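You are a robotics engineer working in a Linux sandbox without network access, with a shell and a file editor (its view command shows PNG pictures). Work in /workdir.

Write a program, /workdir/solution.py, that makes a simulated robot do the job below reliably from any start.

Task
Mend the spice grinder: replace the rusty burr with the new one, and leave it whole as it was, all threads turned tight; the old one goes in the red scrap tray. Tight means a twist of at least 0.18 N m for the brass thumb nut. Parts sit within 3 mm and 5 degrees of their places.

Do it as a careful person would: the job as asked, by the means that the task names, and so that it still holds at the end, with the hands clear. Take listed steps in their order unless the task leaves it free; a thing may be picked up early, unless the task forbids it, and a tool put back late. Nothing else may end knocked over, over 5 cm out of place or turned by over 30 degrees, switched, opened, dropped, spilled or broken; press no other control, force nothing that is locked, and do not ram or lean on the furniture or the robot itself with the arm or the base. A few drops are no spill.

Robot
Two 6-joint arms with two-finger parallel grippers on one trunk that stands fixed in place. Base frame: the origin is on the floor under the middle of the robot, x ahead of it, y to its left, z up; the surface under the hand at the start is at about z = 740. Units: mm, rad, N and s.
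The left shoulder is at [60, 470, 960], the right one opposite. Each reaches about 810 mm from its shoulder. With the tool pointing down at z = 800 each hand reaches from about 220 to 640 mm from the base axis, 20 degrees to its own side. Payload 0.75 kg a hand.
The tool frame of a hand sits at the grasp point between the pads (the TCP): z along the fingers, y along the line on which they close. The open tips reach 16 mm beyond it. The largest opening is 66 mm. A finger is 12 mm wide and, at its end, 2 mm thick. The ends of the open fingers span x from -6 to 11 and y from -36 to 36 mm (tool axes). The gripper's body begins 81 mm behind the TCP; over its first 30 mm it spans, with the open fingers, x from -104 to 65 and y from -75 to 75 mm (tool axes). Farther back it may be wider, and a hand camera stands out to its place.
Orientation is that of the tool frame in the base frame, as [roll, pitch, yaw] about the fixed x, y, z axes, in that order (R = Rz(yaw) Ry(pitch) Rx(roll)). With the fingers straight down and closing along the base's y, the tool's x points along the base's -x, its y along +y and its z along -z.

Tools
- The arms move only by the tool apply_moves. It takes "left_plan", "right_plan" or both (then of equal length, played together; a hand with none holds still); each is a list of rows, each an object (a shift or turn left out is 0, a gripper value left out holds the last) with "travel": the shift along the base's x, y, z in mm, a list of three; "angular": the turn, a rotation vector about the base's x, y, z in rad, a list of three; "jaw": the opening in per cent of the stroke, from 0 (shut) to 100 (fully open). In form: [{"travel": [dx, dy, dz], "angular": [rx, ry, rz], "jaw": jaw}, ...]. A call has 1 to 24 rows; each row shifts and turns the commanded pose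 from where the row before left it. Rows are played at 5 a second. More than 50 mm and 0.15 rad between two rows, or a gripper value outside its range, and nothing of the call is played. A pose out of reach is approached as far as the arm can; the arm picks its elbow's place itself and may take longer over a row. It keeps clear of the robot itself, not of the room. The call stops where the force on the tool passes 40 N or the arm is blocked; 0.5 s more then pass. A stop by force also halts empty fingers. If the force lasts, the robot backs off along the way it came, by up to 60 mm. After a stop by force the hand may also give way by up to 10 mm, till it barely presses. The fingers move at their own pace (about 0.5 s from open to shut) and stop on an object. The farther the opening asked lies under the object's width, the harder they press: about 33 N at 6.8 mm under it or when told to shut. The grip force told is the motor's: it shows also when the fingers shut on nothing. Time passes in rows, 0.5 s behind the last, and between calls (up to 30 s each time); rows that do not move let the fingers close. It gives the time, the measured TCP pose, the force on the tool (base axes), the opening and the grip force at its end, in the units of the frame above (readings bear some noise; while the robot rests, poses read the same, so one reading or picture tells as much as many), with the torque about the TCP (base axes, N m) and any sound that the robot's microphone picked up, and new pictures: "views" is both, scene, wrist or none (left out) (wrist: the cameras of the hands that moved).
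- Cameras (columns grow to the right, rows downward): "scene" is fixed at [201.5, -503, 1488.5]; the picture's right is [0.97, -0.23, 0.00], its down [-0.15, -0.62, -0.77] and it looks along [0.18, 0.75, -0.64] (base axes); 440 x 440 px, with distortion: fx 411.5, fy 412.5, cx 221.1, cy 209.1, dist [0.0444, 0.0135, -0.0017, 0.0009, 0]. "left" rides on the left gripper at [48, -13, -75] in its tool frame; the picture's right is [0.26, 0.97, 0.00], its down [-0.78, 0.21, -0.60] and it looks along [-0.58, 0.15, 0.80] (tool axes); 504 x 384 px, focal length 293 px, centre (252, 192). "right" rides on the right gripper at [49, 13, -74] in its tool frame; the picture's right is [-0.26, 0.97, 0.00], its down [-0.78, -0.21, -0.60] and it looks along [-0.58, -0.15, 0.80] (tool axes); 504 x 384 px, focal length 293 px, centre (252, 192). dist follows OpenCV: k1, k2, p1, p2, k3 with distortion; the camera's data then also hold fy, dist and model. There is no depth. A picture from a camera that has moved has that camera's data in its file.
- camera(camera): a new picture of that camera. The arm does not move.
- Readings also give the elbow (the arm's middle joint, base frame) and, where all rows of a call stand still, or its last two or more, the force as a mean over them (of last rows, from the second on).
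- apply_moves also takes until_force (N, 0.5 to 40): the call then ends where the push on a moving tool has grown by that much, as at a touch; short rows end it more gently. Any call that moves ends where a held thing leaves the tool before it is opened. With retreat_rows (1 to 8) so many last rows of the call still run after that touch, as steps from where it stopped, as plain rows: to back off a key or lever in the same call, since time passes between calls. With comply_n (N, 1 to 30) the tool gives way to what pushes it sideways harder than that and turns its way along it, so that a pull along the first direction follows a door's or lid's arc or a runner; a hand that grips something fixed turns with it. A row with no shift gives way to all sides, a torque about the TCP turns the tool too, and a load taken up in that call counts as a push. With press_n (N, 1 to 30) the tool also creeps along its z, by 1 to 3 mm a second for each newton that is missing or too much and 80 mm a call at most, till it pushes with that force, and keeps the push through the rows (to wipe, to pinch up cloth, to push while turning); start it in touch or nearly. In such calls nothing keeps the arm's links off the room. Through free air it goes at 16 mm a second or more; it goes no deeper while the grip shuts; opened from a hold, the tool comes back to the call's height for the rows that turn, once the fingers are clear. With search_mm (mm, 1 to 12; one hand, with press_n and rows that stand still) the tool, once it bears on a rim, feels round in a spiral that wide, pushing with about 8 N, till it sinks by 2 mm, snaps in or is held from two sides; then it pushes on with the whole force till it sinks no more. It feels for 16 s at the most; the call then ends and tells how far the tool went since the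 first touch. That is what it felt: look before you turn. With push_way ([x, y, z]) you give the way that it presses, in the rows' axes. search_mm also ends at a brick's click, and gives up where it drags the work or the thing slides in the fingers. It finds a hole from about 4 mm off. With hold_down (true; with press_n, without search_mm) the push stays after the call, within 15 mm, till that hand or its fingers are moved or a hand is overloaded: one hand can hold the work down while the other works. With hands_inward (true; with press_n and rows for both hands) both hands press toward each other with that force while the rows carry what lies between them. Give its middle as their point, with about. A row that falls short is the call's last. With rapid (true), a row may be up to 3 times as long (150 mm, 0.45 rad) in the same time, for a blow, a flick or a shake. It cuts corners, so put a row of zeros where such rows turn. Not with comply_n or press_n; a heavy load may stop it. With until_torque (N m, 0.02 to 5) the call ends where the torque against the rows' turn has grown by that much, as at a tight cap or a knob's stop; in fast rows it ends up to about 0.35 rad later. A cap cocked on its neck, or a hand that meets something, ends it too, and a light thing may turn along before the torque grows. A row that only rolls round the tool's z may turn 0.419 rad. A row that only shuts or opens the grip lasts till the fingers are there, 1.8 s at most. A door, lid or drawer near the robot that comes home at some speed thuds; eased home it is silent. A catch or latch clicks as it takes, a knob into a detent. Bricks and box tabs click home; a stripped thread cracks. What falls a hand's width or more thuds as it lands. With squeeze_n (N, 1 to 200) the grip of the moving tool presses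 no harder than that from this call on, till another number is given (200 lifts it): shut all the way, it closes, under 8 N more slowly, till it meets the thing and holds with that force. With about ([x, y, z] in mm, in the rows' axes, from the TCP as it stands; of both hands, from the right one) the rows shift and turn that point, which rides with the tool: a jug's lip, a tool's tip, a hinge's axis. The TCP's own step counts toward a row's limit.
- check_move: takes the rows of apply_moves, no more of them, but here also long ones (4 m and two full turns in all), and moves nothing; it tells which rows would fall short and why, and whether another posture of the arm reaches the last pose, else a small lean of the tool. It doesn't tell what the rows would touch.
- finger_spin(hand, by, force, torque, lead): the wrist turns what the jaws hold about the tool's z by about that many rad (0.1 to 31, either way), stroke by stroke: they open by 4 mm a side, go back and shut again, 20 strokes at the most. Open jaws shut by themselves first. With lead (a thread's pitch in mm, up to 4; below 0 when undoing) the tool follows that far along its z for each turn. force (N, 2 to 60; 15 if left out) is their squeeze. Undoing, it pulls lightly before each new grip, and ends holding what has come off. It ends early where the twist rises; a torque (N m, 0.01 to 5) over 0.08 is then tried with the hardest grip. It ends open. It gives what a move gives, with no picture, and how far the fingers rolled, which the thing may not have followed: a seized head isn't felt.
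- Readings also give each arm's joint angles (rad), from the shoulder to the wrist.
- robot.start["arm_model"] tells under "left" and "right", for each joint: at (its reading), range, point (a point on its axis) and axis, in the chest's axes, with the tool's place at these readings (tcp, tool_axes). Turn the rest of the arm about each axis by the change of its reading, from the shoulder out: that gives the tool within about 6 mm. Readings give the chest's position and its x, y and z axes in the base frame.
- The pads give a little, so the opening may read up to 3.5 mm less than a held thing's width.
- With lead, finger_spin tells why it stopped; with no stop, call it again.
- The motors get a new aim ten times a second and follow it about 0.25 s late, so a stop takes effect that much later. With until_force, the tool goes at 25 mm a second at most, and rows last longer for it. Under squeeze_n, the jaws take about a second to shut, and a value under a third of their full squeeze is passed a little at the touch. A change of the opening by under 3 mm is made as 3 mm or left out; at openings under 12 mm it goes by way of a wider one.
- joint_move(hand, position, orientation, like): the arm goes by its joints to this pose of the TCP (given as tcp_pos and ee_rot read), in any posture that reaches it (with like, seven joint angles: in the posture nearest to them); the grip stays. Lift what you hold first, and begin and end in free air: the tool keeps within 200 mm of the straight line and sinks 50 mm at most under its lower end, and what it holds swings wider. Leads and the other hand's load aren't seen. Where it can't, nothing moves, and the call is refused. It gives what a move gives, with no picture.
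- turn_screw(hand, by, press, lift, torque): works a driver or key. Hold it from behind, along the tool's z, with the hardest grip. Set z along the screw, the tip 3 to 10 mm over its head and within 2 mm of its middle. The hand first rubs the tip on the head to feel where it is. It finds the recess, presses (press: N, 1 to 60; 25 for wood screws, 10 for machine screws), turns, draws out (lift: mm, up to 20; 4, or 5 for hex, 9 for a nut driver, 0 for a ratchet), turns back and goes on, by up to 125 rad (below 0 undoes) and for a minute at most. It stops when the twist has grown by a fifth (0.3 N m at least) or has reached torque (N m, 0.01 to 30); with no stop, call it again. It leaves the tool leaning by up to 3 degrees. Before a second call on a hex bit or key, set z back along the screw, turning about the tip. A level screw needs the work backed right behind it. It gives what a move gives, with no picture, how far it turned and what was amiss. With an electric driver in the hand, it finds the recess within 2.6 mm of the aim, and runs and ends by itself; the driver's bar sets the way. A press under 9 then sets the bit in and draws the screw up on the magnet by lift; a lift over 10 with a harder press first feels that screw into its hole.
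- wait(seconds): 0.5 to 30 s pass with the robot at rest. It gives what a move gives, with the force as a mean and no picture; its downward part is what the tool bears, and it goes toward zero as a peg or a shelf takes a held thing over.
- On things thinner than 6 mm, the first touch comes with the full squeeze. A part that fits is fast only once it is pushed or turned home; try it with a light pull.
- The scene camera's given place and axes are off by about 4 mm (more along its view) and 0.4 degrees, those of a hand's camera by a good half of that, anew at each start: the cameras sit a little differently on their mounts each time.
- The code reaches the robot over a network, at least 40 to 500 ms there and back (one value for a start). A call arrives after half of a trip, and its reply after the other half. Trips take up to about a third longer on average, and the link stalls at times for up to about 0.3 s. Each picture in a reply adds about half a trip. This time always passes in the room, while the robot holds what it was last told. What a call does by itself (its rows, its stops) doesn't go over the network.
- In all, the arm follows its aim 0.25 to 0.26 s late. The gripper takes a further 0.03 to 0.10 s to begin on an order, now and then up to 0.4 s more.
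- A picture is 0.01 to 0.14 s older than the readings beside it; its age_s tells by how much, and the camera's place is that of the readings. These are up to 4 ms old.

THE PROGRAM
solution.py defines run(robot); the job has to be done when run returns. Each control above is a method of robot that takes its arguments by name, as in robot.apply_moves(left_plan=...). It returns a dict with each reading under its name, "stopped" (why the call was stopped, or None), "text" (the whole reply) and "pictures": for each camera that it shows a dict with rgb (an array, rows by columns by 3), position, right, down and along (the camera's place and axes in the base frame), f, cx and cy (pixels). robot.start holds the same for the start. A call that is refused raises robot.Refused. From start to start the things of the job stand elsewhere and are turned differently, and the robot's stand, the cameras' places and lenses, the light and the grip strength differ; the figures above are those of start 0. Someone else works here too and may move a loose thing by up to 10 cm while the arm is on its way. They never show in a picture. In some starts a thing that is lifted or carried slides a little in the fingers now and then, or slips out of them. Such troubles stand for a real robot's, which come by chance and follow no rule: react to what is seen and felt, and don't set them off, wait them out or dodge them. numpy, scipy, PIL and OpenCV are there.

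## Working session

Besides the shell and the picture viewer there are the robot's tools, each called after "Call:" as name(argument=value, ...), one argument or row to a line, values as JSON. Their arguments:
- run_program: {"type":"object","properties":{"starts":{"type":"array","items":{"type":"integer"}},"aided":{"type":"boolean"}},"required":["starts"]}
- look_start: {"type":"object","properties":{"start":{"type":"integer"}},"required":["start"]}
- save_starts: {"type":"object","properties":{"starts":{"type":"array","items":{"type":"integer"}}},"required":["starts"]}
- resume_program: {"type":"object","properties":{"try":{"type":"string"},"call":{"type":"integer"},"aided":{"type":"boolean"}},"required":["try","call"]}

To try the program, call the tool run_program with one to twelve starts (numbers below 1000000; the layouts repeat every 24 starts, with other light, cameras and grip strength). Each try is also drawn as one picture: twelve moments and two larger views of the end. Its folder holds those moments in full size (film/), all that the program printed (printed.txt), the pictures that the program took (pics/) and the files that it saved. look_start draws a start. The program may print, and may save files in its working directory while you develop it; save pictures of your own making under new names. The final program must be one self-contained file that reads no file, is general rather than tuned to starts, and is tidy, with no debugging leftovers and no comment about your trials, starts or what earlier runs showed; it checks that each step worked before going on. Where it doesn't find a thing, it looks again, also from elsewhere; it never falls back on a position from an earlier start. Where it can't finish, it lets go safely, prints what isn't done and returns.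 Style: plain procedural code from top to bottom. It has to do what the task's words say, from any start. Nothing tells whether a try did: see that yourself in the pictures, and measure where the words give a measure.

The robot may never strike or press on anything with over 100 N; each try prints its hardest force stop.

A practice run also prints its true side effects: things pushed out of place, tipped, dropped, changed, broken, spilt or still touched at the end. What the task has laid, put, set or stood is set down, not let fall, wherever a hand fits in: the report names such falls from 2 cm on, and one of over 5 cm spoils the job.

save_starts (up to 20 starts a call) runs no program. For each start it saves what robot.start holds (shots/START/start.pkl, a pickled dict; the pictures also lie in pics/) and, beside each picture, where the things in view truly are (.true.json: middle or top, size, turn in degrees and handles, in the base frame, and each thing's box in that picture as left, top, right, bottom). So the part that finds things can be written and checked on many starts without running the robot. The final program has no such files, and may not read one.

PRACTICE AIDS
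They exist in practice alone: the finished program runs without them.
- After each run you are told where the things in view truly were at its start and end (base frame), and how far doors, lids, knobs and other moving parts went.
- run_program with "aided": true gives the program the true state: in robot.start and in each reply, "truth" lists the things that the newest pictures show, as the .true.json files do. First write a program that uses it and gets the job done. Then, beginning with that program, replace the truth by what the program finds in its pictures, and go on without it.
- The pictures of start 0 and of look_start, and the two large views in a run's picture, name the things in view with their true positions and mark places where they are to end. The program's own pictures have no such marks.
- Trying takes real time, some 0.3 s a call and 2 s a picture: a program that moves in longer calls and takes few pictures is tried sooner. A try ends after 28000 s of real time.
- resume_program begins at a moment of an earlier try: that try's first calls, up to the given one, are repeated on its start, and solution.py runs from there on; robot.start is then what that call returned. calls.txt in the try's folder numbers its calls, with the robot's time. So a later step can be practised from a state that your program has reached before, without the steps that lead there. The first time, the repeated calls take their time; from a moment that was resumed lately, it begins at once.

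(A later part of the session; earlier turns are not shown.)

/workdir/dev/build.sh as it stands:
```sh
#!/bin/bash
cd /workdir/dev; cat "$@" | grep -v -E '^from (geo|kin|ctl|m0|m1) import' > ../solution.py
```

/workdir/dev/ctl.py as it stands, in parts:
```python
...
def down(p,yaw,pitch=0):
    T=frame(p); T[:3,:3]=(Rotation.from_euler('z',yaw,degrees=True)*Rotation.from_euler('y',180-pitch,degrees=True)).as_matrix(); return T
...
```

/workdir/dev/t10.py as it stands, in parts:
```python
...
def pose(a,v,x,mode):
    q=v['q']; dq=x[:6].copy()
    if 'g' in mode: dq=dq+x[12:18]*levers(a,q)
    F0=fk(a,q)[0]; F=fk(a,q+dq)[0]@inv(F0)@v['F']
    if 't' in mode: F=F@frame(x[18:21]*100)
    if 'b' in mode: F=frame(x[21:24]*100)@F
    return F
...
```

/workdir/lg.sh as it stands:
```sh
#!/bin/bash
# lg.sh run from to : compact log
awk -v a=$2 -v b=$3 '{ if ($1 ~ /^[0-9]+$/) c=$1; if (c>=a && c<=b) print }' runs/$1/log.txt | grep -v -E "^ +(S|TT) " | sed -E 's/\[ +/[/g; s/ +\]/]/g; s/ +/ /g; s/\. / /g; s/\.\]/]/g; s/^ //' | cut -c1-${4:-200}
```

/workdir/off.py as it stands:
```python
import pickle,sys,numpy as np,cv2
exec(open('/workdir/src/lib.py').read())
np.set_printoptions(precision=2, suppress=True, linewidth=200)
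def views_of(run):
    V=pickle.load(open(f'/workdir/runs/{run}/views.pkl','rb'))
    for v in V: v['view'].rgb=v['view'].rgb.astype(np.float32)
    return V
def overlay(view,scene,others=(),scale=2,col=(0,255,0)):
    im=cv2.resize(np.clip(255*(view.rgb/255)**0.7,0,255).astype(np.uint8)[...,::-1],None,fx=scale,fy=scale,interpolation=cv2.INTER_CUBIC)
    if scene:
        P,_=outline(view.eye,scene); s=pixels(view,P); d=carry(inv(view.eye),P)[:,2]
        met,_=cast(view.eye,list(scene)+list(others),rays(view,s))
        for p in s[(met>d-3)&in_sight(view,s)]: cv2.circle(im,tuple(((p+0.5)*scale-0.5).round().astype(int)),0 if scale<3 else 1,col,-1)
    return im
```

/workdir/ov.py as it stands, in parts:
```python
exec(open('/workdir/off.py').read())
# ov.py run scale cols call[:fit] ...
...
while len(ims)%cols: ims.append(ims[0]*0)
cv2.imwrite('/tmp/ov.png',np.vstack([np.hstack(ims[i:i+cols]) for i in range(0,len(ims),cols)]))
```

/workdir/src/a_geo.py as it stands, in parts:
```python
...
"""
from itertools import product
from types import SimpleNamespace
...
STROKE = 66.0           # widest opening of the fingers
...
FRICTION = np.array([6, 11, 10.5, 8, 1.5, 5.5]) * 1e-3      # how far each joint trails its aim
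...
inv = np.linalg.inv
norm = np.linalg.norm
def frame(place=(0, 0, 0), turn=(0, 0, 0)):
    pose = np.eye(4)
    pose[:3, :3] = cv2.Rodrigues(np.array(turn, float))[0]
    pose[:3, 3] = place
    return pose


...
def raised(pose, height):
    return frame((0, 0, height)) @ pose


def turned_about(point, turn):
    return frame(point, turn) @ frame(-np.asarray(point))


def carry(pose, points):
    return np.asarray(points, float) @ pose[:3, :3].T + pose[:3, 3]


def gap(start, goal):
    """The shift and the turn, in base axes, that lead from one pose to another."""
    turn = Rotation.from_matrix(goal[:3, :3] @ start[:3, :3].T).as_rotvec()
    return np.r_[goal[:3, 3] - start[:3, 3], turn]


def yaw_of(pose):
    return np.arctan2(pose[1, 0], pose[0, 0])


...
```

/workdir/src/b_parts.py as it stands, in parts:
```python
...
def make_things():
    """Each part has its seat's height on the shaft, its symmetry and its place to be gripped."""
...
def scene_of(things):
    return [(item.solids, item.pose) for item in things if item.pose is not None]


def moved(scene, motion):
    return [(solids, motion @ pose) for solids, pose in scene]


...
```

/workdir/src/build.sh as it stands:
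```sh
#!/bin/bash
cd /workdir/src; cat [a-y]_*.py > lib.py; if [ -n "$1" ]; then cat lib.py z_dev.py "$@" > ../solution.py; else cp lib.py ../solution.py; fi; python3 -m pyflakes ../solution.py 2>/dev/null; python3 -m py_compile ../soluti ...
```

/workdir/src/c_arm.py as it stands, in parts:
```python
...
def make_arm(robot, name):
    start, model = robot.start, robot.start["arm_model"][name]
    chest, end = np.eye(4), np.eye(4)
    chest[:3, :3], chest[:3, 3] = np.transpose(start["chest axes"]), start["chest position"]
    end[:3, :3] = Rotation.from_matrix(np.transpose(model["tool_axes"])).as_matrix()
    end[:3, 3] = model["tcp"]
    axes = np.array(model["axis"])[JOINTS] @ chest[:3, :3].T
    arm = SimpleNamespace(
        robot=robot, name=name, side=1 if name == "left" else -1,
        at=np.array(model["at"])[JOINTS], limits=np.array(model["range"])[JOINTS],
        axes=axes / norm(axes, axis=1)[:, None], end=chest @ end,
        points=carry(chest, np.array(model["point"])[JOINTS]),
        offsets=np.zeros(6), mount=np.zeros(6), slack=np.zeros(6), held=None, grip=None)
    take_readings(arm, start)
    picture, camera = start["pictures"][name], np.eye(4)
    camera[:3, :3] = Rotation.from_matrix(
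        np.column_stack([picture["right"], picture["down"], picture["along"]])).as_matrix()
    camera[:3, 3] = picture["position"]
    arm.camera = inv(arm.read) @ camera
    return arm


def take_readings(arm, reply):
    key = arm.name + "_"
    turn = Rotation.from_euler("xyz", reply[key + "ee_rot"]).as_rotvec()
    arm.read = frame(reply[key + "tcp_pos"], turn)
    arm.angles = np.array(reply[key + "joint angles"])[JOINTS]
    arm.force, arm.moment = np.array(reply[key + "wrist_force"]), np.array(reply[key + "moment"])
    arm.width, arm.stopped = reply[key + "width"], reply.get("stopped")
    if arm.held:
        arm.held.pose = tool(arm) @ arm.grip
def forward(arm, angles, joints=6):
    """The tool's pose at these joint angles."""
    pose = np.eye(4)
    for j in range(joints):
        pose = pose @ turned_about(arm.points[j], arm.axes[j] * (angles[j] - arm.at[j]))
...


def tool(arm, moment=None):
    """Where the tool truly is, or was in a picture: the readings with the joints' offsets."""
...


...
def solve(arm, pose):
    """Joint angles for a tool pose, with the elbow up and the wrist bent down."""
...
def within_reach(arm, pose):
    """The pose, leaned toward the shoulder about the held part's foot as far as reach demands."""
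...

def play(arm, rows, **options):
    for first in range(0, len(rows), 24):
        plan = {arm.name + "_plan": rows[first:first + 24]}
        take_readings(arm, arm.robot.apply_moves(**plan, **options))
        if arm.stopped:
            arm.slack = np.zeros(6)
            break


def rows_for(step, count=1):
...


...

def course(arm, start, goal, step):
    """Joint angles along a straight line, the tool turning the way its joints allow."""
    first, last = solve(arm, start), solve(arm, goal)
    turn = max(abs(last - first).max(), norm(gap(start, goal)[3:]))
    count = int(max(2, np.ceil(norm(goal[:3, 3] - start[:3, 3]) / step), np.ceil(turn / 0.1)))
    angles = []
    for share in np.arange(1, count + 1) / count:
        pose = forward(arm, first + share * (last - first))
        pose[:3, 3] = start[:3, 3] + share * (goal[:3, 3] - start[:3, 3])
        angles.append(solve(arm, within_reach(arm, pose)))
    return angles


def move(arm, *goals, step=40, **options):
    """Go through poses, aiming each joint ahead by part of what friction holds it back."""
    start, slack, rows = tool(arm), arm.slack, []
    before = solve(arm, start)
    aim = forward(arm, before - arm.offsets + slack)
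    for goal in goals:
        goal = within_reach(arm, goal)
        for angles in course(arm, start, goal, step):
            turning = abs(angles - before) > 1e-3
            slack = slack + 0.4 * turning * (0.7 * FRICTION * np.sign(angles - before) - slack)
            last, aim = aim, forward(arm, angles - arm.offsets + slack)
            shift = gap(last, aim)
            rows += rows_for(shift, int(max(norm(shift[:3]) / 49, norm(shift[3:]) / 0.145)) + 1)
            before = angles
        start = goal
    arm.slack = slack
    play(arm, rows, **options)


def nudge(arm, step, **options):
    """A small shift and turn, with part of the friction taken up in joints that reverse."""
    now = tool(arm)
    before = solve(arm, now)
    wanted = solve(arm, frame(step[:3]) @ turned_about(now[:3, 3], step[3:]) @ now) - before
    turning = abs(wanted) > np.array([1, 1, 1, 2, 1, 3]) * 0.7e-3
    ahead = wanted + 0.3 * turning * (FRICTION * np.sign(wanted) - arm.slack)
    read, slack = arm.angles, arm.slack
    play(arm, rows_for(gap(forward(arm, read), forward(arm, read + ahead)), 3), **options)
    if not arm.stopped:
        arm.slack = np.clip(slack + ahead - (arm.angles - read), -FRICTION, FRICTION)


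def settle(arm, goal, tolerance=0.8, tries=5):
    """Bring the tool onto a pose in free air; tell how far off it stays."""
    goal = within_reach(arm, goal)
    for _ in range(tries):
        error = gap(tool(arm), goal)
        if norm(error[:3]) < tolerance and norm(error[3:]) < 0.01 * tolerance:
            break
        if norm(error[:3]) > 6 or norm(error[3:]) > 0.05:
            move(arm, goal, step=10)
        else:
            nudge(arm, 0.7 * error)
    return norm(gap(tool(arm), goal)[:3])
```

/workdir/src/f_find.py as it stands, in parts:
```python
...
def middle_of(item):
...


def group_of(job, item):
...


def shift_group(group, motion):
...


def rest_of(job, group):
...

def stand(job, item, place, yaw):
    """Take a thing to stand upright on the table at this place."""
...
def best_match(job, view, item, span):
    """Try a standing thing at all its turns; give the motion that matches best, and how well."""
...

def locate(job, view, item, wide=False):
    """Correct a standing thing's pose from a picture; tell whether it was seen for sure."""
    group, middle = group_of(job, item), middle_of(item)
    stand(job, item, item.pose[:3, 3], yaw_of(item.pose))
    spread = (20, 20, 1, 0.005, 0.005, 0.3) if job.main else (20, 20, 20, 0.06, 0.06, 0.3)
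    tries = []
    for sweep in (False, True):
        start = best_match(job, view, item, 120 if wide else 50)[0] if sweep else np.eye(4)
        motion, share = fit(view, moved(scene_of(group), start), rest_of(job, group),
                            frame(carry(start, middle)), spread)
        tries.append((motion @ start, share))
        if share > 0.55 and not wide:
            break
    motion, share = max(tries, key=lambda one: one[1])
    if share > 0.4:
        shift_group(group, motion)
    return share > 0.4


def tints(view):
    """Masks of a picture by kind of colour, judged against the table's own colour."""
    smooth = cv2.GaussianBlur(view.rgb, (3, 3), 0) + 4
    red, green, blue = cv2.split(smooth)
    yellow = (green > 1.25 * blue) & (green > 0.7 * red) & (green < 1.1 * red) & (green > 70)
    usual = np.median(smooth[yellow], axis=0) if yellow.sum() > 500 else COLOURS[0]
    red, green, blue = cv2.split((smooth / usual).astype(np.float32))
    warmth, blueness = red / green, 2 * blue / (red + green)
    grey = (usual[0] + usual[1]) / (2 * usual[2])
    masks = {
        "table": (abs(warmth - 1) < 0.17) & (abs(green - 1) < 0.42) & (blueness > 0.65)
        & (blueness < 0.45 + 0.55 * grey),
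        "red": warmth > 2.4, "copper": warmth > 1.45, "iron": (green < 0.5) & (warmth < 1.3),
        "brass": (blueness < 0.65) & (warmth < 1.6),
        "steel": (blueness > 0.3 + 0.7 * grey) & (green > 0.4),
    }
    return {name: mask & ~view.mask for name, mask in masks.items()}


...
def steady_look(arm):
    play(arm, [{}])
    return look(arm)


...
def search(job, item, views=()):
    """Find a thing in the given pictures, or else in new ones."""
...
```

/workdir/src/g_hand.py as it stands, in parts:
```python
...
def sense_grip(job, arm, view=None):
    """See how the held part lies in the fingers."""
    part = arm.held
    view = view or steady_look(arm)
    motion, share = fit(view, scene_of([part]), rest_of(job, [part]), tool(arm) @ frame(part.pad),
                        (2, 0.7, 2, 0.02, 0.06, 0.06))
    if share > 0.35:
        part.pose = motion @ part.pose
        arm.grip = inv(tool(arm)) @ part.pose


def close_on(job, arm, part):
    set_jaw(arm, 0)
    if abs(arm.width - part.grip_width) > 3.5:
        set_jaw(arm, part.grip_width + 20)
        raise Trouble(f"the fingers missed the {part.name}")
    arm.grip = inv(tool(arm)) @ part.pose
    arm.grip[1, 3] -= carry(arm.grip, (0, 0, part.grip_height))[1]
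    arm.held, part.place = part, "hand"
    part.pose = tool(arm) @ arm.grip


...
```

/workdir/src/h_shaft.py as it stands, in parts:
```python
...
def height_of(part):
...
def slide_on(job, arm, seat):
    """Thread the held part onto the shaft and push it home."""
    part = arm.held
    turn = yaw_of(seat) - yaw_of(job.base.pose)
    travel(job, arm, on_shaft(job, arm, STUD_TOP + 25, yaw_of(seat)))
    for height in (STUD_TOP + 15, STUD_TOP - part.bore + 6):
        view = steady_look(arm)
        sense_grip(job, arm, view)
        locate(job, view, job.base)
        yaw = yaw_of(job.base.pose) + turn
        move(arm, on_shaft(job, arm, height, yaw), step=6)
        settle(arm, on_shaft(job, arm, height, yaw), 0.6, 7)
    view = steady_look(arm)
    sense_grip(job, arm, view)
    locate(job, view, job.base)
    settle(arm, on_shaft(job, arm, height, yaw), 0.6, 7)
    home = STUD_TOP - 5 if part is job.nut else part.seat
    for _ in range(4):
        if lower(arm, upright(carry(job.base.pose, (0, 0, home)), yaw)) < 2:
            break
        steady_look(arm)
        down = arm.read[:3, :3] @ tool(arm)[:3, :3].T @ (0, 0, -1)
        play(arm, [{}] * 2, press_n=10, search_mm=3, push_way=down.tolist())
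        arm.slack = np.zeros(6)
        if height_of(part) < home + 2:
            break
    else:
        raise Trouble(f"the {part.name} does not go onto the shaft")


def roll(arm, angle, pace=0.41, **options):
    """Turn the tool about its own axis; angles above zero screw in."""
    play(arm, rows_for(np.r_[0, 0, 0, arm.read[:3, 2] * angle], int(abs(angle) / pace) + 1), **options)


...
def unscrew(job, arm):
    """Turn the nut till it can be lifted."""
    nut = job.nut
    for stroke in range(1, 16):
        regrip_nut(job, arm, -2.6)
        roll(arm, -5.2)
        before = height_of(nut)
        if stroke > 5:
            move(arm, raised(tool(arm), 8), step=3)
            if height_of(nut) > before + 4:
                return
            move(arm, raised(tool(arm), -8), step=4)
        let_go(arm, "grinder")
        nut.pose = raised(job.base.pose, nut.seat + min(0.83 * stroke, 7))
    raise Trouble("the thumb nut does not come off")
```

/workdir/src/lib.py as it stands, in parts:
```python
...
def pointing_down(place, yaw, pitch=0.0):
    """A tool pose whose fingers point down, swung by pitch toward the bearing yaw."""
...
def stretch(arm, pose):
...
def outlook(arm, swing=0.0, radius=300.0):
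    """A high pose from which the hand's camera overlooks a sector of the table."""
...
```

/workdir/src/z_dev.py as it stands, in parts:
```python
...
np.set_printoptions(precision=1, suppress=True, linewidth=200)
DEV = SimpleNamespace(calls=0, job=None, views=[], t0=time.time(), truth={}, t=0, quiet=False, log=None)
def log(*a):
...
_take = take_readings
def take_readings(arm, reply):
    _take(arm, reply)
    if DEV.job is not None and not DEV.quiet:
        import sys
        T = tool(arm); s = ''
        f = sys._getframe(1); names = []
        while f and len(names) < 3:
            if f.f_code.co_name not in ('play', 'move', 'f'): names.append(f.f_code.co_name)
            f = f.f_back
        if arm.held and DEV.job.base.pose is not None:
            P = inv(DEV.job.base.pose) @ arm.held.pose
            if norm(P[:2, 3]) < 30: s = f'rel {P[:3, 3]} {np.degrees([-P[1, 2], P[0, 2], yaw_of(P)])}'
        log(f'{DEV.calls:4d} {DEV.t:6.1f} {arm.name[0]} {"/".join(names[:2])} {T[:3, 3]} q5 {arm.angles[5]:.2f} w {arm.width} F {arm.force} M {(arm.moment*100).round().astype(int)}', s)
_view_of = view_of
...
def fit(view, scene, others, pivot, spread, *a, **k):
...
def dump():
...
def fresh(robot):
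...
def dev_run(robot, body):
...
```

```bash
cd /workdir && grep -h STOP runs/016_*/log.txt | sed -E 's/STOP [0-9]+//; s/row [0-9]+/row N/' | sort | uniq -c; ./lg.sh 016_start3 386 396 | head -16; cat > ov0.py <<'E'
exec(open('/workdir/off.py').read())
# ov0.py scale cols x0,y0,x1,y1 run:call:name ... draws the CURRENT model of a thing at the pose believed before the fit
sc=float(sys.argv[1]); cols=int(sys.argv[2]); x0,y0,x1,y1=[int(int(a)*sc) for a in sys.argv[3].split(',')]; ims=[]; R={}
job=make_things()
for a in sys.argv[4:]:
    run,call,name=a.split(':')
    if run not in R: R[run]={v['call']:v for v in views_of(run)}
    v=R[run][int(call)]; view=v['view']; view.eye=v['eye']
    t=getattr(job,name); im=overlay(view,[(t.solids,v['things'][t.name][0])],scale=sc)[y0:y1,x0:x1].copy()
    cv2.putText(im,a,(3,14),0,0.5,(255,255,0)); ims.append(im)
while len(ims)%cols: ims.append(ims[0]*0)
cv2.imwrite('/tmp/ov.png',np.vstack([np.hstack(ims[i:i+cols]) for i in range(0,len(ims),cols)]))
E
python3 ov0.py 3 3 170,60,340,230 016_start10:173:nut 016_start10:238:hopper 016_start10:276:old 016_start3:285:nut 016_start10:204:crank 016_start3:389:old
```

```text
      6     stopped in row N (left hand): the force on the tool changed by as much as was asked; the commanded pose now lies on the row's line, as far along as the tool got
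      2     stopped in row N (left hand): the held thing left the tool; the commanded pose is now the measured one
386 582.8 l nudge/settle [451.3 244.9 873.8] q5 -0.09 w 44.2 F [2.3 -1.8 0.1] M [3 3 -2] 
387 584.0 l set_jaw/close_on [450.6 244.1 874.9] q5 -0.10 w 16.6 F [2.7 -1.8 0.3] M [6 1 0] 
388 584.8 l steady_look/sense_grip [450.6 244.1 874.9] q5 -0.10 w 16.6 F [1.7 -2 0.5] M [3 4 0] rel [-0.3 0 100] [0 -0 0]
T rusty burr [-3.9 0.2 -0.1] yaw 1.7 tilt 0 vs 0.2
fit 389 ['rusty burr'] share 0.85 moved [1.9 -0.9 -4.9] [1.2 -4.8 -0.5]
== hold rusty burr: call 389 t 584.8 real 523 cpu 58
390 589.5 l draw_off/deliver [454.6 241.6 964] q5 -0.09 w 16.6 F [-2 -0.9 -2.8] M [-8 -3 3] rel [0.3 2 194.4] [-0.5 0.6 -0.4]
391 590.6 l draw_off/deliver [456.3 245.8 970.6] q5 -0.08 w 16.6 F [2.4 -0.9 -1.9] M [2 -3 -4] rel [-3.7 1.6 201] [0.2 0.1 0.6]
392 591.8 l draw_off/deliver [451.7 244.2 978.7] q5 -0.07 w 16.6 F [0 0.7 -1.8] M [-3 -5 -2] rel [0.2 -1.6 209.1] [-0 0.1 1.1]
393 592.6 l steady_look/sense_grip [451.7 244.1 979.1] q5 -0.07 w 16.6 F [0.8 0.4 -1.6] M [-1 -3 -3] rel [0.2 -1.5 209.5] [-0 0.1 1.1]
T rusty burr [-2.8 0.7 -4.5] yaw 0.6 tilt 3 vs 0.2
fit 394 ['rusty burr'] share 0.76 moved [4.2 -0.8 -7.1] [-3.1 -0 -0.9]
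STOP 395 stopped in row 13 (left hand): the held thing left the tool; the commanded pose is now the measured one
TEXT 395 heard: thud
395 596.1 l travel/set_down [378 -4.5 842.7] q5 0.63 w 0.0 F [0.9 -1.6 -0.1] M [2 2 4] 
Traceback (most recent call last):
```

View /tmp/ov.png

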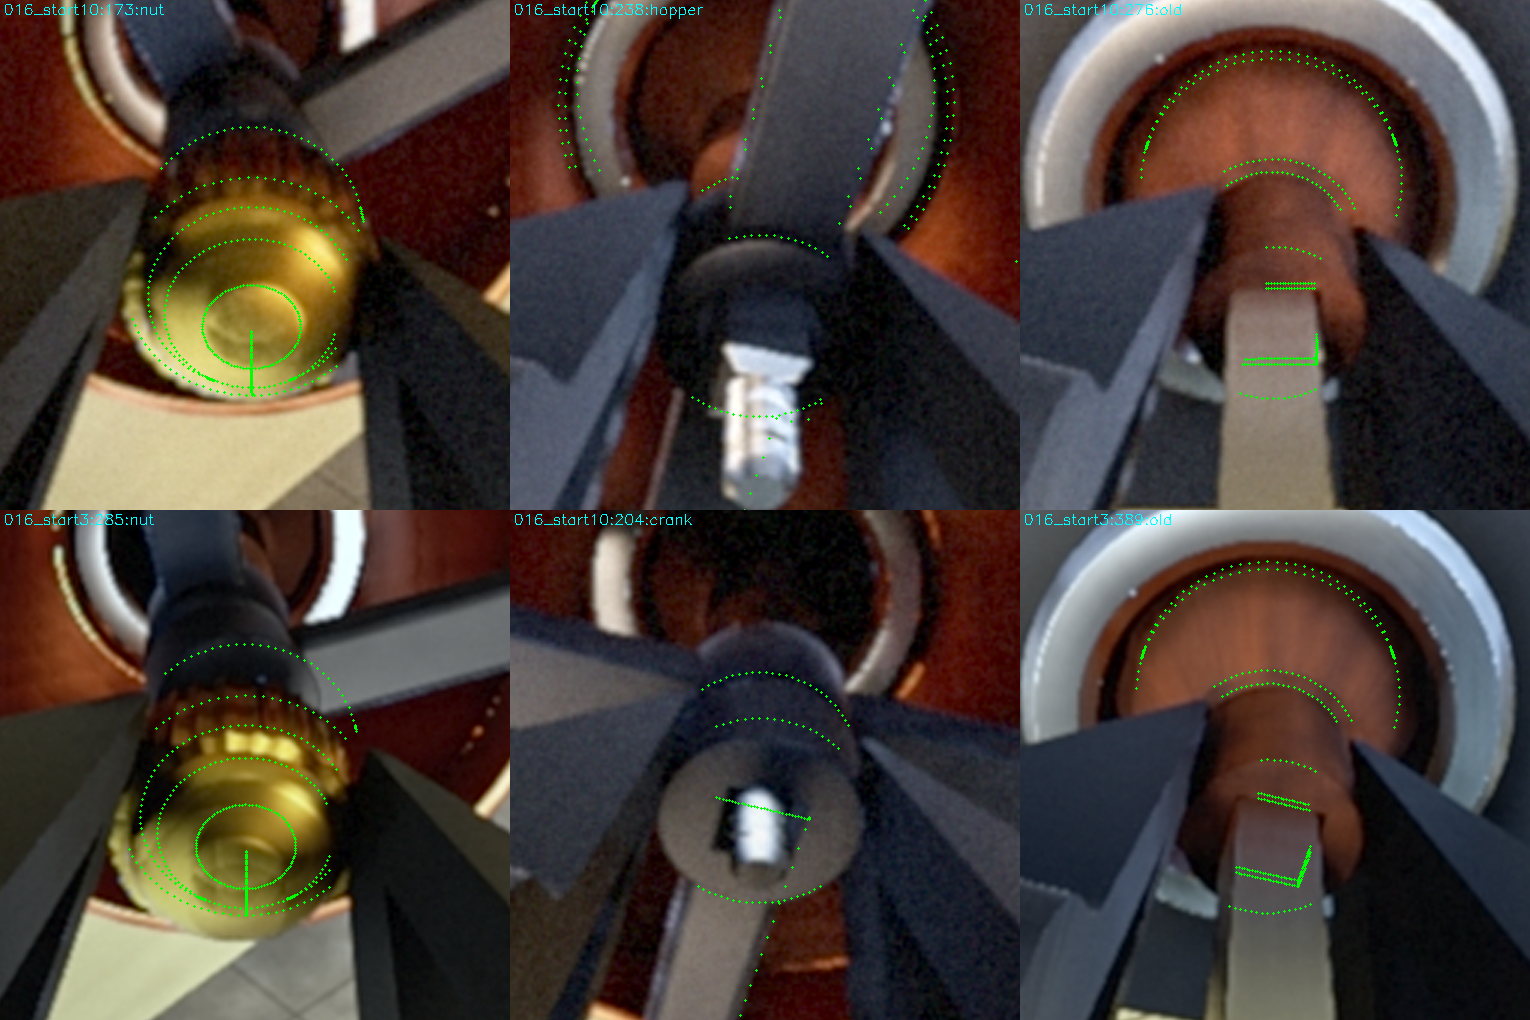

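```bash
cd /workdir/src && python3 - <<'E'
s=open('c_arm.py').read()
s=s.replace("offsets=np.zeros(6), mount=np.zeros(6), slack=np.zeros(6), held=None, grip=None)","offsets=np.zeros(6), mount=np.zeros(6), held=None, grip=None)")
s=s.replace('''    arm.camera = inv(arm.read) @ camera
    return arm
''','''    arm.camera = inv(arm.read) @ camera
    reset_aim(arm)
    return arm


def reset_aim(arm):
    """Command the pose that is read, so that the commanded pose is known from here on."""
    arm.aim = arm.read
    take_readings(arm, arm.robot.joint_move(
        hand=arm.name, position=arm.aim[:3, 3].tolist(),
        orientation=Rotation.from_matrix(arm.aim[:3, :3]).as_euler("xyz").tolist()))
''')
a=s.index('def play'); b=s.index('def course')
s=s[:a]+'''def play(arm, aims, jaw=None, **options):
    """Lead the commanded pose through the aims, a row each, and note where it is left."""
    for first in range(0, len(aims), 24):
        path = [arm.aim] + aims[first:first + 24]
        steps = [gap(*pair) for pair in zip(path, path[1:])]
        rows = [{"travel": step[:3].round(4).tolist(), "angular": step[3:].round(6).tolist(),
                 **({} if jaw is None else {"jaw": jaw})} for step in steps]
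        take_readings(arm, arm.robot.apply_moves(**{arm.name + "_plan": rows}, **options))
        arm.aim = arm.read if arm.stopped else path[-1]
        if arm.stopped and "row's line" in arm.stopped:
            row = min(int(re.search(r"row (\\d+)", arm.stopped)[1]), len(steps)) - 1
            way = steps[row][:3]
            share = (arm.read - path[row])[:3, 3] @ way / max(way @ way, 1e-6)
            arm.aim = frame(share * way) @ path[row]
        if arm.stopped:
            break


def set_jaw(arm, width, **options):
    play(arm, [arm.aim] * 2, min(100.0, 100 * width / STROKE), **options)


def slack_of(arm):
    """How far each joint lags behind its aim."""
    return solve(arm, arm.aim) - solve(arm, arm.read)


'''+s[b:]
a=s.index('def move'); b=s.index('def settle')
s=s[:a]+'''def move(arm, *goals, step=40, **options):
    """Go through poses, aiming each joint ahead by part of what friction holds it back."""
    start, slack, aims = tool(arm), slack_of(arm), [arm.aim]
    before = solve(arm, start)
    for goal in goals:
        goal = within_reach(arm, goal)
        for angles in course(arm, start, goal, step):
            ahead = np.where(abs(angles - before) > 5e-4, 0.7 * FRICTION * np.sign(angles - before),
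                             np.clip(slack, -FRICTION, FRICTION))
            slack = slack + 0.4 * (ahead - slack)
            aims += between(aims[-1], forward(arm, angles - arm.offsets + slack))
            before = angles
        start = goal
    play(arm, aims[1:], **options)


def between(start, goal, least=1):
    """Poses from one to another, no farther apart than a row may go."""
    step = gap(start, goal)
    count = max(least, int(max(norm(step[:3]) / 49, norm(step[3:]) / 0.145)) + 1)
    return [shifted(start, step * row / count) for row in range(1, count + 1)]


def nudge(arm, step, **options):
    """A small shift and turn, with part of the friction taken up in joints that reverse."""
    now = tool(arm)
    wanted = solve(arm, shifted(now, step)) - solve(arm, now)
    turning = abs(wanted) > np.array([1, 1, 1, 2, 1, 3]) * 0.7e-3
    missing = FRICTION * np.sign(wanted) - np.clip(slack_of(arm), -FRICTION, FRICTION)
    aim = forward(arm, solve(arm, arm.aim) + wanted + 0.3 * turning * missing)
    play(arm, between(arm.aim, aim, 3), **options)


'''+s[b:]
open('c_arm.py','w').write(s)

s=open('a_geo.py').read()
s=s.replace('from itertools import','import re\nfrom itertools import')
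s=s.replace('''def yaw_of''','''def shifted(pose, step):
    """The pose that such a shift and turn lead to."""
    return frame(step[:3]) @ turned_about(pose[:3, 3], step[3:]) @ pose


def yaw_of''')
open('a_geo.py','w').write(s)

s=open('f_find.py').read()
s=s.replace('play(arm, [{}])','play(arm, [arm.aim])')
a=s.index('def locate'); b=s.index('def tints')
s=s[:a]+'''def locate(job, view, item, wide=False):
    """Correct a standing thing's pose from a picture; tell whether it was seen for sure."""
    stand(job, item, item.pose[:3, 3], yaw_of(item.pose))
    group, middle = group_of(job, item), middle_of(item)
    level = (1, 0.005, 0.005) if job.main else (20, 0.06, 0.06)
    for sweep in (False, True)[wide:]:
        start = best_match(job, view, item, 120)[0] if sweep else np.eye(4)
        turn = 0.02 if item is job.base and not sweep else 0.2
        motion, share = fit(view, moved(scene_of(group), start), rest_of(job, group),
                            frame(carry(start, middle)), (10, 10, *level, turn))
        if share > 0.38:
            shift_group(group, motion @ start)
            return True
    return False


'''+s[b:]
open('f_find.py','w').write(s)

s=open('g_hand.py').read()
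a=s.index('    motion, share = fit(view, scene_of([part])'); b=s.index('def close_on')
s=s[:a]+'''    motion, share = fit(view, scene_of([part]), rest_of(job, [part]), tool(arm) @ frame(part.pad),
                        (2, 0.7, 2, 0.02, 0.06, 0.06))


'''+s[b:]
open('g_hand.py','w').write(s)

s=open('h_shaft.py').read()
s=s.replace('''        play(arm, [{}] * 2, press_n=10, search_mm=3, push_way=down.tolist())
        arm.slack = np.zeros(6)
''','''        play(arm, [arm.aim] * 2, press_n=10, search_mm=3, push_way=down.tolist())
        arm.aim = arm.read
''')
s=s.replace('''    play(arm, rows_for(np.r_[0, 0, 0, arm.read[:3, 2] * angle], int(abs(angle) / pace) + 1), **options)''','''    turns = np.linspace(0, angle, int(abs(angle) / pace) + 2)[1:]
    play(arm, [arm.aim @ frame(turn=(0, 0, turn)) for turn in turns], **options)''')
s=s.replace('''        roll(arm, -5.2)
        before = height_of(nut)
        if stroke > 5:
            move(arm, raised(tool(arm), 8), step=3)
            if height_of(nut) > before + 4:
                return
            move(arm, raised(tool(arm), -8), step=4)
''','''        before = height_of(nut)
        roll(arm, -5.2)
        if stroke > 5:
            rest = tool(arm)
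            move(arm, raised(rest, 7), step=2)
            if height_of(nut) > before + 3.5:
                return
            move(arm, rest, step=2)
''').replace("min(0.83 * stroke, 7)","min(0.83 * stroke, 6.5)")
open('h_shaft.py','w').write(s)
s=open('z_dev.py').read()
s=s.replace("F {arm.force} M {(arm.moment*100).round().astype(int)}', s)","F {arm.force} M {(arm.moment*100).round().astype(int)} sl {(slack_of(arm)*1000).round().astype(int) if hasattr(arm, \"aim\") else 0}', s)")
s=s.replace('''    _take(arm, reply)
    if DEV.job is not None and not DEV.quiet:''','''    _take(arm, reply)
    if DEV.job is not None and 'joint_move' in DEV.n: note(arm)
_play = play
def play(arm, aims, *a, **k):
    _play(arm, aims, *a, **k); note(arm)
def note(arm):
    if DEV.job is not None and not DEV.quiet:''').replace("not in ('play', 'move', 'f')","not in ('play', 'move', 'f', 'take_readings')").replace("quiet=False,","quiet=False, n='',")
open('z_dev.py','w').write(s)
E
./build.sh x2.py
```

```text
(no output)
```

Call:
run_program(
  starts=[0,1,3,10],
  aided=true,
)

```text
start 0: the program ran to its end; ended at 427 s after 264 calls; force stops 0; side effects: none; picture: runs/017_start0/film.png
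truly, at the start (base frame, mm): spice grinder base middle [362.0, 90.0, 838.0], turned -132.0 degrees; new burr middle [557.0, 253.0, 758.0], turned 128.0 degrees; copper hopper middle [362.0, 90.0, 876.0], turned -132.0 degrees; grinder crank middle [333.0, 58.0, 933.0], turned -132.0 degrees; brass thumb nut middle [362.0, 90.0, 934.0], turned -132.0 degrees; rusty burr middle [362.0, 90.0, 858.0], turned -132.0 degrees; scrap top [544.0, 2.0, 744.0], turned 86.0 degrees; red scrap tray middle [544.0, 2.0, 755.0], turned 86.0 degrees
truly, at the end (base frame, mm): spice grinder base middle [362.0, 90.0, 838.0], turned -132.0 degrees; new burr middle [557.0, 253.0, 758.0], turned 128.0 degrees; copper hopper middle [362.0, 90.0, 876.0], turned -132.0 degrees; grinder crank middle [331.0, 56.0, 930.0], turned -132.0 degrees; rusty burr middle [362.0, 90.0, 858.0], turned -132.0 degrees; scrap top [544.0, 2.0, 744.0], turned 86.0 degrees; red scrap tray middle [544.0, 2.0, 755.0], turned 86.0 degrees
EXC 264 Trouble('the fingers did not get round the crank')

start 1: the program ran to its end; ended at 284 s after 140 calls; force stops 0; side effects: none; picture: runs/017_start1/film.png
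truly, at the start (base frame, mm): spice grinder base middle [425.0, 40.0, 838.0], turned -70.0 degrees; new burr middle [347.0, -268.0, 758.0], turned -156.0 degrees; copper hopper middle [425.0, 40.0, 876.0], turned -70.0 degrees; grinder crank middle [440.0, -1.0, 933.0], turned -70.0 degrees; brass thumb nut middle [425.0, 40.0, 934.0], turned -70.0 degrees; rusty burr middle [425.0, 40.0, 858.0], turned -70.0 degrees; scrap top [527.0, -164.0, 744.0], turned 147.0 degrees; red scrap tray middle [527.0, -164.0, 755.0], turned 147.0 degrees
truly, at the end (base frame, mm): spice grinder base middle [425.0, 40.0, 838.0], turned -70.0 degrees; new burr middle [347.0, -268.0, 758.0], turned -156.0 degrees; copper hopper middle [425.0, 40.0, 876.0], turned -70.0 degrees; grinder crank middle [440.0, -1.0, 933.0], turned -70.0 degrees; brass thumb nut middle [425.0, 40.0, 934.0], turned -70.0 degrees; rusty burr middle [425.0, 40.0, 858.0], turned -70.0 degrees; red scrap tray middle [527.0, -164.0, 755.0], turned 147.0 degrees; leaflet middle [813.0, 15.0, 873.0], turned -86.0 degrees
EXC 140 Trouble('the fingers did not get round the thumb nut')

start 3: the program ran to its end; ended at 282 s after 174 calls; force stops 0; side effects: sg nut is still touched; picture: runs/017_start3/film.png
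truly, at the start (base frame, mm): spice grinder base middle [445.0, 246.0, 838.0], turned -122.0 degrees; new burr middle [630.0, 54.0, 758.0], turned -82.0 degrees; copper hopper middle [445.0, 246.0, 876.0], turned -122.0 degrees; grinder crank middle [422.0, 209.0, 933.0], turned -122.0 degrees; brass thumb nut middle [445.0, 246.0, 934.0], turned -122.0 degrees; rusty burr middle [445.0, 246.0, 858.0], turned -122.0 degrees
truly, at the end (base frame, mm): spice grinder base middle [445.0, 246.0, 838.0], turned -122.0 degrees; new burr middle [630.0, 54.0, 758.0], turned -82.0 degrees; copper hopper middle [445.0, 246.0, 876.0], turned -122.0 degrees; grinder crank middle [421.0, 206.0, 930.0], turned -122.0 degrees; brass thumb nut middle [444.0, 245.0, 945.0], turned 78.0 degrees; rusty burr middle [445.0, 245.0, 858.0], turned -122.0 degrees; red scrap tray middle [570.0, -70.0, 755.0], turned -90.0 degrees; leaflet middle [842.0, 392.0, 873.0], turned -101.0 degrees
EXC 174 Trouble('the thumb nut sticks on the shaft')

start 10: the program ran to its end; ended at 303 s after 185 calls; force stops 0; side effects: sg nut is still touched; picture: runs/017_start10/film.png
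truly, at the start (base frame, mm): spice grinder base middle [418.0, 193.0, 838.0], turned -111.0 degrees; new burr middle [399.0, 55.0, 758.0], turned -125.0 degrees; copper hopper middle [418.0, 193.0, 876.0], turned -111.0 degrees; grinder crank middle [402.0, 152.0, 933.0], turned -111.0 degrees; brass thumb nut middle [418.0, 193.0, 934.0], turned -111.0 degrees; rusty burr middle [418.0, 193.0, 858.0], turned -111.0 degrees; scrap top [520.0, -120.0, 744.0], turned -90.0 degrees; red scrap tray middle [520.0, -120.0, 755.0], turned -90.0 degrees
truly, at the end (base frame, mm): spice grinder base middle [418.0, 193.0, 838.0], turned -111.0 degrees; new burr middle [399.0, 55.0, 758.0], turned -125.0 degrees; copper hopper middle [418.0, 193.0, 876.0], turned -111.0 degrees; grinder crank middle [402.0, 150.0, 930.0], turned -111.0 degrees; brass thumb nut middle [417.0, 194.0, 946.0], turned 73.0 degrees; rusty burr middle [418.0, 193.0, 858.0], turned -111.0 degrees; leaflet middle [766.0, 173.0, 873.0], turned -80.0 degrees; red scrap tray middle [520.0, -120.0, 755.0], turned -90.0 degrees
EXC 185 Trouble('the thumb nut sticks on the shaft')
```

```bash
cd /workdir && ./lg.sh 017_start10 0 22 | grep -v "^fit" | head -14; echo ...; ./lg.sh 017_start10 68 100 | grep -v steady; echo ...;  ./lg.sh 017_start10 170 186 | grep -v steady | head -18; echo; ./lg.sh 017_start1 68 90 | grep -v steady
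```

```text
3 4.9 r travel/use [357 -470.8 1123.8] q5 0.01 w 66.0 F [-2 -0.4 -1.8] M [4 -3 -1] sl [-4 6 -30 0 9 -11] 
4 8.2 l travel/survey [210.1 206.8 1123.4] q5 0.01 w 66.0 F [1.6 -2.7 1.4] M [3 2 0] sl [1 -24 2 1 -3 -10] 
5 9.0 l steady_look/survey [210 207 1123] q5 0.01 w 66.0 F [0.2 -2.3 1.3] M [0 1 5] sl [2 -23 -1 0 -2 -8] 
7 11.5 l travel/survey [318.5 322.3 1124.3] q5 -0.00 w 66.0 F [-1.4 0.8 -0.8] M [-1 3 -3] sl [-6 -1 -22 3 -2 3] 
8 12.3 l steady_look/survey [318.7 322.2 1124.4] q5 -0.00 w 66.0 F [-1.7 0.8 -1.3] M [1 3 -4] sl [-6 -1 -20 3 -2 3] 
10 14.7 l travel/survey [360.8 470.5 1123] q5 -0.01 w 66.0 F [-2.5 -1 -1.5] M [0 7 4] sl [0 -9 -16 2 -1 5] 
11 15.5 l steady_look/survey [361 470.4 1123.1] q5 -0.01 w 66.0 F [-3.1 0.2 -1.9] M [5 4 2] sl [1 -9 -16 0 1 5] 
13 18.9 r travel/survey [208.5 -210.5 1123.7] q5 0.00 w 66.0 F [-0.7 -0.9 -1] M [3 0 -3] sl [4 1 -24 -2 3 -7] 
14 19.8 r steady_look/survey [208.8 -210.3 1123.8] q5 0.00 w 66.0 F [-1 -1.1 -1.6] M [0 1 -3] sl [4 0 -22 -2 2 -7] 
16 22.2 r travel/survey [320.1 -323.1 1124.3] q5 -0.00 w 66.0 F [-2 -1.4 -1.2] M [-1 4 -1] sl [0 0 -21 1 -1 3] 
17 23.0 r steady_look/survey [320.5 -323 1124.4] q5 -0.00 w 66.0 F [-2.3 0.3 -2.2] M [2 1 -2] sl [0 0 -20 1 1 4] 
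19 25.5 r travel/survey [360.8 -470.8 1125.1] q5 -0.00 w 66.0 F [-1.6 -0.3 -1.2] M [-3 1 -5] sl [0 -6 -11 2 -1 5] 
20 26.4 r steady_look/survey [361.2 -470.6 1125.6] q5 -0.00 w 66.0 F [-1.8 -0.2 -0.9] M [-1 0 -1] sl [0 -8 -8 2 -3 4] 
22 34.2 l travel/inspect [401.8 208.8 1036.2] q5 0.00 w 66.0 F [2.6 -1.4 1] M [4 1 1] sl [2 -29 4 -2 -8 -5] 
...
fit 69 ['scrap tray'] share 0.87 moved [-2.2 -1.8 2] [0 -0 -0.2]
== bearings: call 69 t 135.2 real 114 cpu 25
70 139.9 r travel/use [361.5 -470 1122.7] q5 0.01 w 66.0 F [1.9 0.5 0.6] M [3 -4 1] sl [-2 -21 -5 -2 6 -2] 
71 141.1 l set_jaw/reach_for [358.9 470.9 1124.3] q5 -0.08 w 52.0 F [-2.5 -1.1 -0.8] M [3 -3 1] sl [0 -2 -19 -1 -3 2] 
72 145.0 l travel/reach_for [416.3 193.7 980.2] q5 -0.30 w 52.0 F [1.1 -0.9 1.2] M [5 3 1] sl [2 -19 -7 -2 2 -3] 
fit 74 ['grinder'] share 0.60 moved [-0.6 0.1 0.1] [-0 -0.2 -0]
75 147.3 l reach_for/deliver [415.3 193.8 962.3] q5 -0.30 w 52.0 F [1.6 -2.1 0.5] M [1 3 -3] sl [-4 -22 -1 1 -7 1] 
76 148.6 l nudge/settle [416.7 193 962.1] q5 -0.29 w 52.0 F [1.8 -1.2 0.2] M [-2 -2 -3] sl [-5 -28 -8 1 -1 -5] 
77 149.8 l nudge/settle [416.6 192.9 965.2] q5 -0.30 w 52.0 F [1.7 -1.2 -1] M [-1 1 1] sl [-6 -27 -12 2 3 -5] 
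78 151.0 l nudge/settle [415.9 193.9 965.5] q5 -0.30 w 52.0 F [-0.3 -0.5 -0.4] M [0 -2 4] sl [-7 -29 -14 3 -3 -6] 
79 152.2 l nudge/settle [417.3 193.2 967.6] q5 -0.30 w 52.0 F [1.4 -0.8 -1.2] M [3 0 1] sl [-6 -27 -15 1 1 -5] 
80 154.6 l reach_for/deliver [415.8 195.5 939.1] q5 -0.30 w 52.0 F [0.4 -0.1 2.1] M [2 5 0] sl [-4 -4 -3 -4 -4 -1] 
fit 82 ['grinder'] share 0.52 moved [-0.1 0.2 0.3] [-0.1 -0.2 0.1]
83 157.2 l nudge/settle [416.7 195 938.7] q5 -0.30 w 52.0 F [-0.6 1.1 -0.2] M [-7 1 -2] sl [-1 -12 -7 0 -5 2] 
84 158.4 l nudge/settle [417.6 194.1 938.1] q5 -0.30 w 52.0 F [0.2 -0.6 0.1] M [2 6 -4] sl [-1 -18 -11 4 0 0] 
85 159.6 l nudge/settle [416.9 194.5 938.3] q5 -0.30 w 52.0 F [-0.1 0.7 -0.6] M [-2 -2 2] sl [-1 -23 -13 4 -1 -1] 
86 160.8 l nudge/settle [416.9 193.6 938.8] q5 -0.30 w 52.0 F [0.3 -1 -0.5] M [-3 2 -2] sl [-1 -29 -14 2 0 -3] 
87 162.1 l nudge/settle [416.4 193.9 941.1] q5 -0.30 w 52.0 F [1.3 -0.4 -1.4] M [2 4 0] sl [-1 -28 -17 -1 -2 -3] 
88 163.9 l roll/regrip_nut [417.7 194 943.1] q5 -2.59 w 52.0 F [0.9 -0.6 -1] M [-2 -3 1] sl [-1 -25 -14 4 0 -14] 
fit 90 ['grinder'] share 0.52 moved [-0.3 -0 -0.1] [0.3 -0.1 0.1]
91 166.4 l nudge/settle [416 193.8 943.8] q5 -2.61 w 52.0 F [-1.4 -0.5 -0.8] M [3 -2 4] sl [-1 -12 -21 1 -1 1] 
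92 167.7 l nudge/settle [417.3 194.2 943.9] q5 -2.60 w 52.0 F [-2.4 1.4 0] M [3 1 -3] sl [-1 -1 -25 2 2 -2] 
93 168.9 l nudge/settle [418.9 193 942.2] q5 -2.60 w 52.0 F [-1.4 2 -0.2] M [0 3 -3] sl [1 -3 -19 5 0 -4] 
94 170.1 l nudge/settle [417.8 192.2 942.2] q5 -2.60 w 52.0 F [-1.2 -0.6 0] M [4 3 2] sl [2 -7 -11 3 -2 -4] 
95 171.8 l set_jaw/close_on [418.1 192.8 942.2] q5 -2.60 w 27.0 F [-0.3 1.5 4.3] M [24 1 12] sl [2 -7 -11 5 -3 -4] 
96 175.1 l roll/unscrew [418.2 192.9 942.8] q5 2.59 w 27.0 F [-2.6 2.3 6.1] M [-4 -8 -5] sl [3 -6 -11 5 -3 12] rel [-0.4 -0 184.9] [0.1 -0.2 47.9]
97 176.3 l set_jaw/let_go [418.4 191.8 942.7] q5 2.60 w 46.0 F [0.5 -0.1 0.9] M [2 4 -4] sl [3 -7 -10 1 0 0] 
98 179.5 l roll/regrip_nut [417.4 190.8 942.2] q5 -2.59 w 46.0 F [0.2 0.4 0.5] M [3 1 0] sl [-1 -7 -11 3 1 -12] 
fit 100 ['grinder'] share 0.49 moved [-0.1 -0.7 0.1] [0.3 -0.2 0]
...
171 285.6 l nudge/settle [415 194.6 945.7] q5 -2.60 w 45.8 F [-0.3 0.4 -0.6] M [0 0 2] sl [-2 -6 -17 2 3 -5] 
172 286.9 l nudge/settle [415 194.6 945.8] q5 -2.60 w 45.8 F [-2.6 1.5 -1.3] M [1 -2 -3] sl [-4 -6 -23 1 -1 -1] 
173 288.1 l nudge/settle [417.2 193.3 948.2] q5 -2.60 w 45.8 F [-1.2 1.6 -0.9] M [4 -2 0] sl [-5 -6 -22 0 0 3] 
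174 289.3 l nudge/settle [418 193.5 948.9] q5 -2.60 w 45.8 F [-2 1.2 -0.8] M [-2 -4 -3] sl [-3 -6 -19 -5 -2 7] 
175 290.5 l set_jaw/close_on [419.2 193.2 949] q5 -2.60 w 25.8 F [-1.1 0.6 -0.1] M [-4 5 1] sl [-4 -6 -19 0 3 -1] 
176 293.8 l roll/unscrew [418.7 191.7 949.3] q5 2.59 w 25.2 F [-1.2 1.2 0.4] M [-4 -8 -2] sl [-7 -9 -13 -2 -2 13] rel [0.5 0.2 190.1] [-0.3 -0.2 47.7]
177 295.2 l unscrew/deliver [418.7 192.1 953.1] q5 2.60 w 25.2 F [-0.5 -1.8 -4.9] M [-7 -9 1] sl [-6 -14 -10 -1 3 -1] rel [0.1 -0 193.9] [-0.7 0 48.1]
T brass thumb nut [-1.2 -0 -0.7] yaw 135.3 tilt 1 vs 0.5
fit 179 ['thumb nut'] share 0.71 moved [-2.7 0.6 1.5] [0 4.8 -0.9]
== hold thumb nut: call 179 t 296.0 real 255 cpu 30
180 297.3 l draw_off/deliver [417.6 192.9 954.8] q5 2.60 w 25.2 F [-0.5 -0.4 -0.3] M [-3 -4 -1] sl [-5 -20 -8 2 -3 -3] rel [-0.3 -1.5 195.6] [-1.2 -0 48.1]
181 298.4 l draw_off/deliver [417.7 192.8 954.9] q5 2.60 w 25.2 F [1.6 -1.3 -1] M [1 6 1] sl [-6 -22 -1 -3 -6 -3] rel [-0.2 -1.3 195.7] [-1.1 -0 48.1]
182 299.4 l draw_off/deliver [418 192.5 954] q5 2.59 w 25.2 F [2.6 -2.6 1] M [1 4 1] sl [-6 -22 -1 -3 -1 -2] rel [-0.1 -0.9 194.8] [-0.9 -0 48]
183 300.4 l draw_off/deliver [417.9 192.6 954] q5 2.59 w 25.2 F [2.8 -2 -0.3] M [-6 -5 1] sl [-7 -22 -9 -3 3 3] rel [-0.1 -1 194.8] [-0.9 -0 48]
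184 301.5 l draw_off/deliver [417.8 192.7 954.2] q5 2.59 w 25.2 F [1.5 -2 -1.5] M [-2 -6 -4] sl [-6 -22 -11 -4 3 6] rel [-0.1 -1.2 195] [-1 -0.1 48]
185 302.6 l draw_off/deliver [417.8 192.9 954.4] q5 2.60 w 25.2 F [1.1 -2 -0.5] M [-7 -1 0] sl [-6 -22 -12 -7 1 3] rel [-0.3 -1.3 195.2] [-1 -0.1 48.2]
Traceback (most recent call last):
File "solution.py", line 1347, in dev_run

fit 69 ['scrap tray'] share 0.90 moved [1.3 -0.3 0.8] [-0.1 -0 -2.3]
== bearings: call 69 t 172.6 real 146 cpu 37
70 178.1 r travel/use [362.5 -470.1 1123.7] q5 -0.07 w 65.9 F [1.9 0.1 0.6] M [5 -2 -4] sl [-3 -20 -1 -2 7 -7] 
71 179.7 l set_jaw/reach_for [360.5 472 1124.7] q5 0.02 w 52.2 F [-0.1 -0.6 -0.2] M [-2 -1 4] sl [-1 -9 -6 2 -2 2] 
72 183.7 l travel/reach_for [421.1 39.3 977.8] q5 0.20 w 52.2 F [-2.6 3.9 -1.2] M [-3 -3 3] sl [0 -12 -16 1 1 -5] 
fit 74 ['grinder'] share 0.61 moved [-0.3 -0.1 0.4] [-0.1 -0.1 -0.2]
75 187.3 l reach_for/deliver [422.9 39.3 962.4] q5 0.20 w 52.2 F [-1.2 0.9 -0.5] M [1 2 6] sl [-5 -14 -1 -2 -4 -7] 
76 189.1 l nudge/settle [423.4 41.1 962.9] q5 0.20 w 52.2 F [-2.8 2.9 -1.5] M [-5 -1 0] sl [-4 -27 14 -3 -17 -6] 
77 190.7 l nudge/settle [425.3 40 956.9] q5 0.20 w 52.2 F [2.8 -3.6 1] M [0 -1 -2] sl [-1 -37 3 1 0 -7] 
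78 192.0 l settle/reach_for [423.1 40.8 960.4] q5 0.20 w 52.2 F [-1.6 0.5 -1.2] M [0 -6 1] sl [2 -37 6 3 -9 -6] 
79 193.4 l settle/reach_for [423.1 41.8 958.9] q5 0.20 w 52.2 F [-1.8 2 -0.9] M [0 0 4] sl [2 -34 6 1 -10 -5] 
80 194.7 l settle/reach_for [422.8 40.4 962] q5 0.20 w 52.2 F [-1.4 1.1 -1.3] M [-2 -1 -3] sl [0 -35 14 5 -16 -6] 
81 196.8 l reach_for/deliver [420.9 40.9 926.6] q5 0.20 w 52.2 F [3.5 -4.3 1.4] M [3 1 2] sl [-3 -43 3 2 -6 -5] 
fit 83 ['grinder'] share 0.49 moved [-0.2 0.1 0.7] [-0.2 -0.2 0.5]
84 201.3 l reach_for/deliver [420.5 40.3 970.1] q5 0.20 w 52.2 F [-0.4 0.6 0.5] M [-4 -1 3] sl [-3 -22 5 -1 -8 -5] 
85 202.7 l set_jaw/reach_for [420.6 40.3 970.1] q5 0.20 w 52.2 F [-1.8 1.7 0] M [-2 3 -1] sl [-3 -23 6 -1 -8 -4] 
86 204.5 l travel/reach_for [423.3 40.2 978.4] q5 0.21 w 52.2 F [-0.5 3.1 -1.5] M [-2 1 -7] sl [-5 -38 20 0 -20 3] 
fit 88 ['grinder'] share 0.60 moved [-0.2 0.6 0.3] [-0.1 -0.1 -0.4]
89 208.1 l reach_for/deliver [422.9 40.2 959.1] q5 0.21 w 52.2 F [0.1 -0.7 0] M [-1 -4 5] sl [-6 -11 -11 3 8 -6] 
90 209.4 l settle/reach_for [423.5 40.6 963.7] q5 0.21 w 52.2 F [-2 2.1 -0.8] M [1 0 1] sl [-6 -27 12 2 -14 -10] 
```

```bash
cd /workdir/src && cat > x3.py <<'E'
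def body(robot):
    job = fresh(robot); arm = job.arms[0]; DEV.quiet = True; D = []; rng = np.random.default_rng(0)
    def go(qs, tag):
        aims = [forward(arm, q) for q in qs]
        play(arm, aims)
        D.append(dict(tag=tag, qs=np.array(qs), aim=solve(arm, arm.aim), q=solve(arm, arm.read), angles=arm.angles, F=arm.force, M=arm.moment, read=arm.read, stopped=arm.stopped))
    move(job.arms[1], outlook(job.arms[1]))
    for r, z in ((420, 880), (500, 950), (560, 950)):
        P = pointing_down((60 + r * np.cos(0.15), 470 + r * np.sin(0.15), z), 0.6)
        move(arm, raised(P, 30), P); q0 = solve(arm, arm.aim); go([q0], 'rest')
        for k in range(22):
            a = solve(arm, arm.aim); b = q0 + rng.normal(size=6) * FRICTION * rng.choice([0.7, 1.5])
            if stretch(arm, forward(arm, b)) > 601: continue
            go([a + (b - a) * s for s in (1 / 3, 2 / 3, 1)], 'step')
        for per, amp in ((1, 2.5), (2, 1.6)):
            for k in range(7):
                b = q0 + rng.normal(size=6) * FRICTION * 0.7
                n = 20 // per
                qs = [b + FRICTION * np.array([1, 1, -1, 1, 1, 1]) * amp * (1 - 0.8 * i / n) * (-1) ** (i + k) for i in range(n) for _ in range(per)] + [b]
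                if max(stretch(arm, forward(arm, q)) for q in qs) > 602: continue
                go(qs, f'dither{per}')
    arm.robot = None
    pickle.dump((arm, D), open('data.pkl', 'wb'))
def run(robot): dev_run(robot, body)
E
./build.sh x3.py
```

```text
(no output)
```

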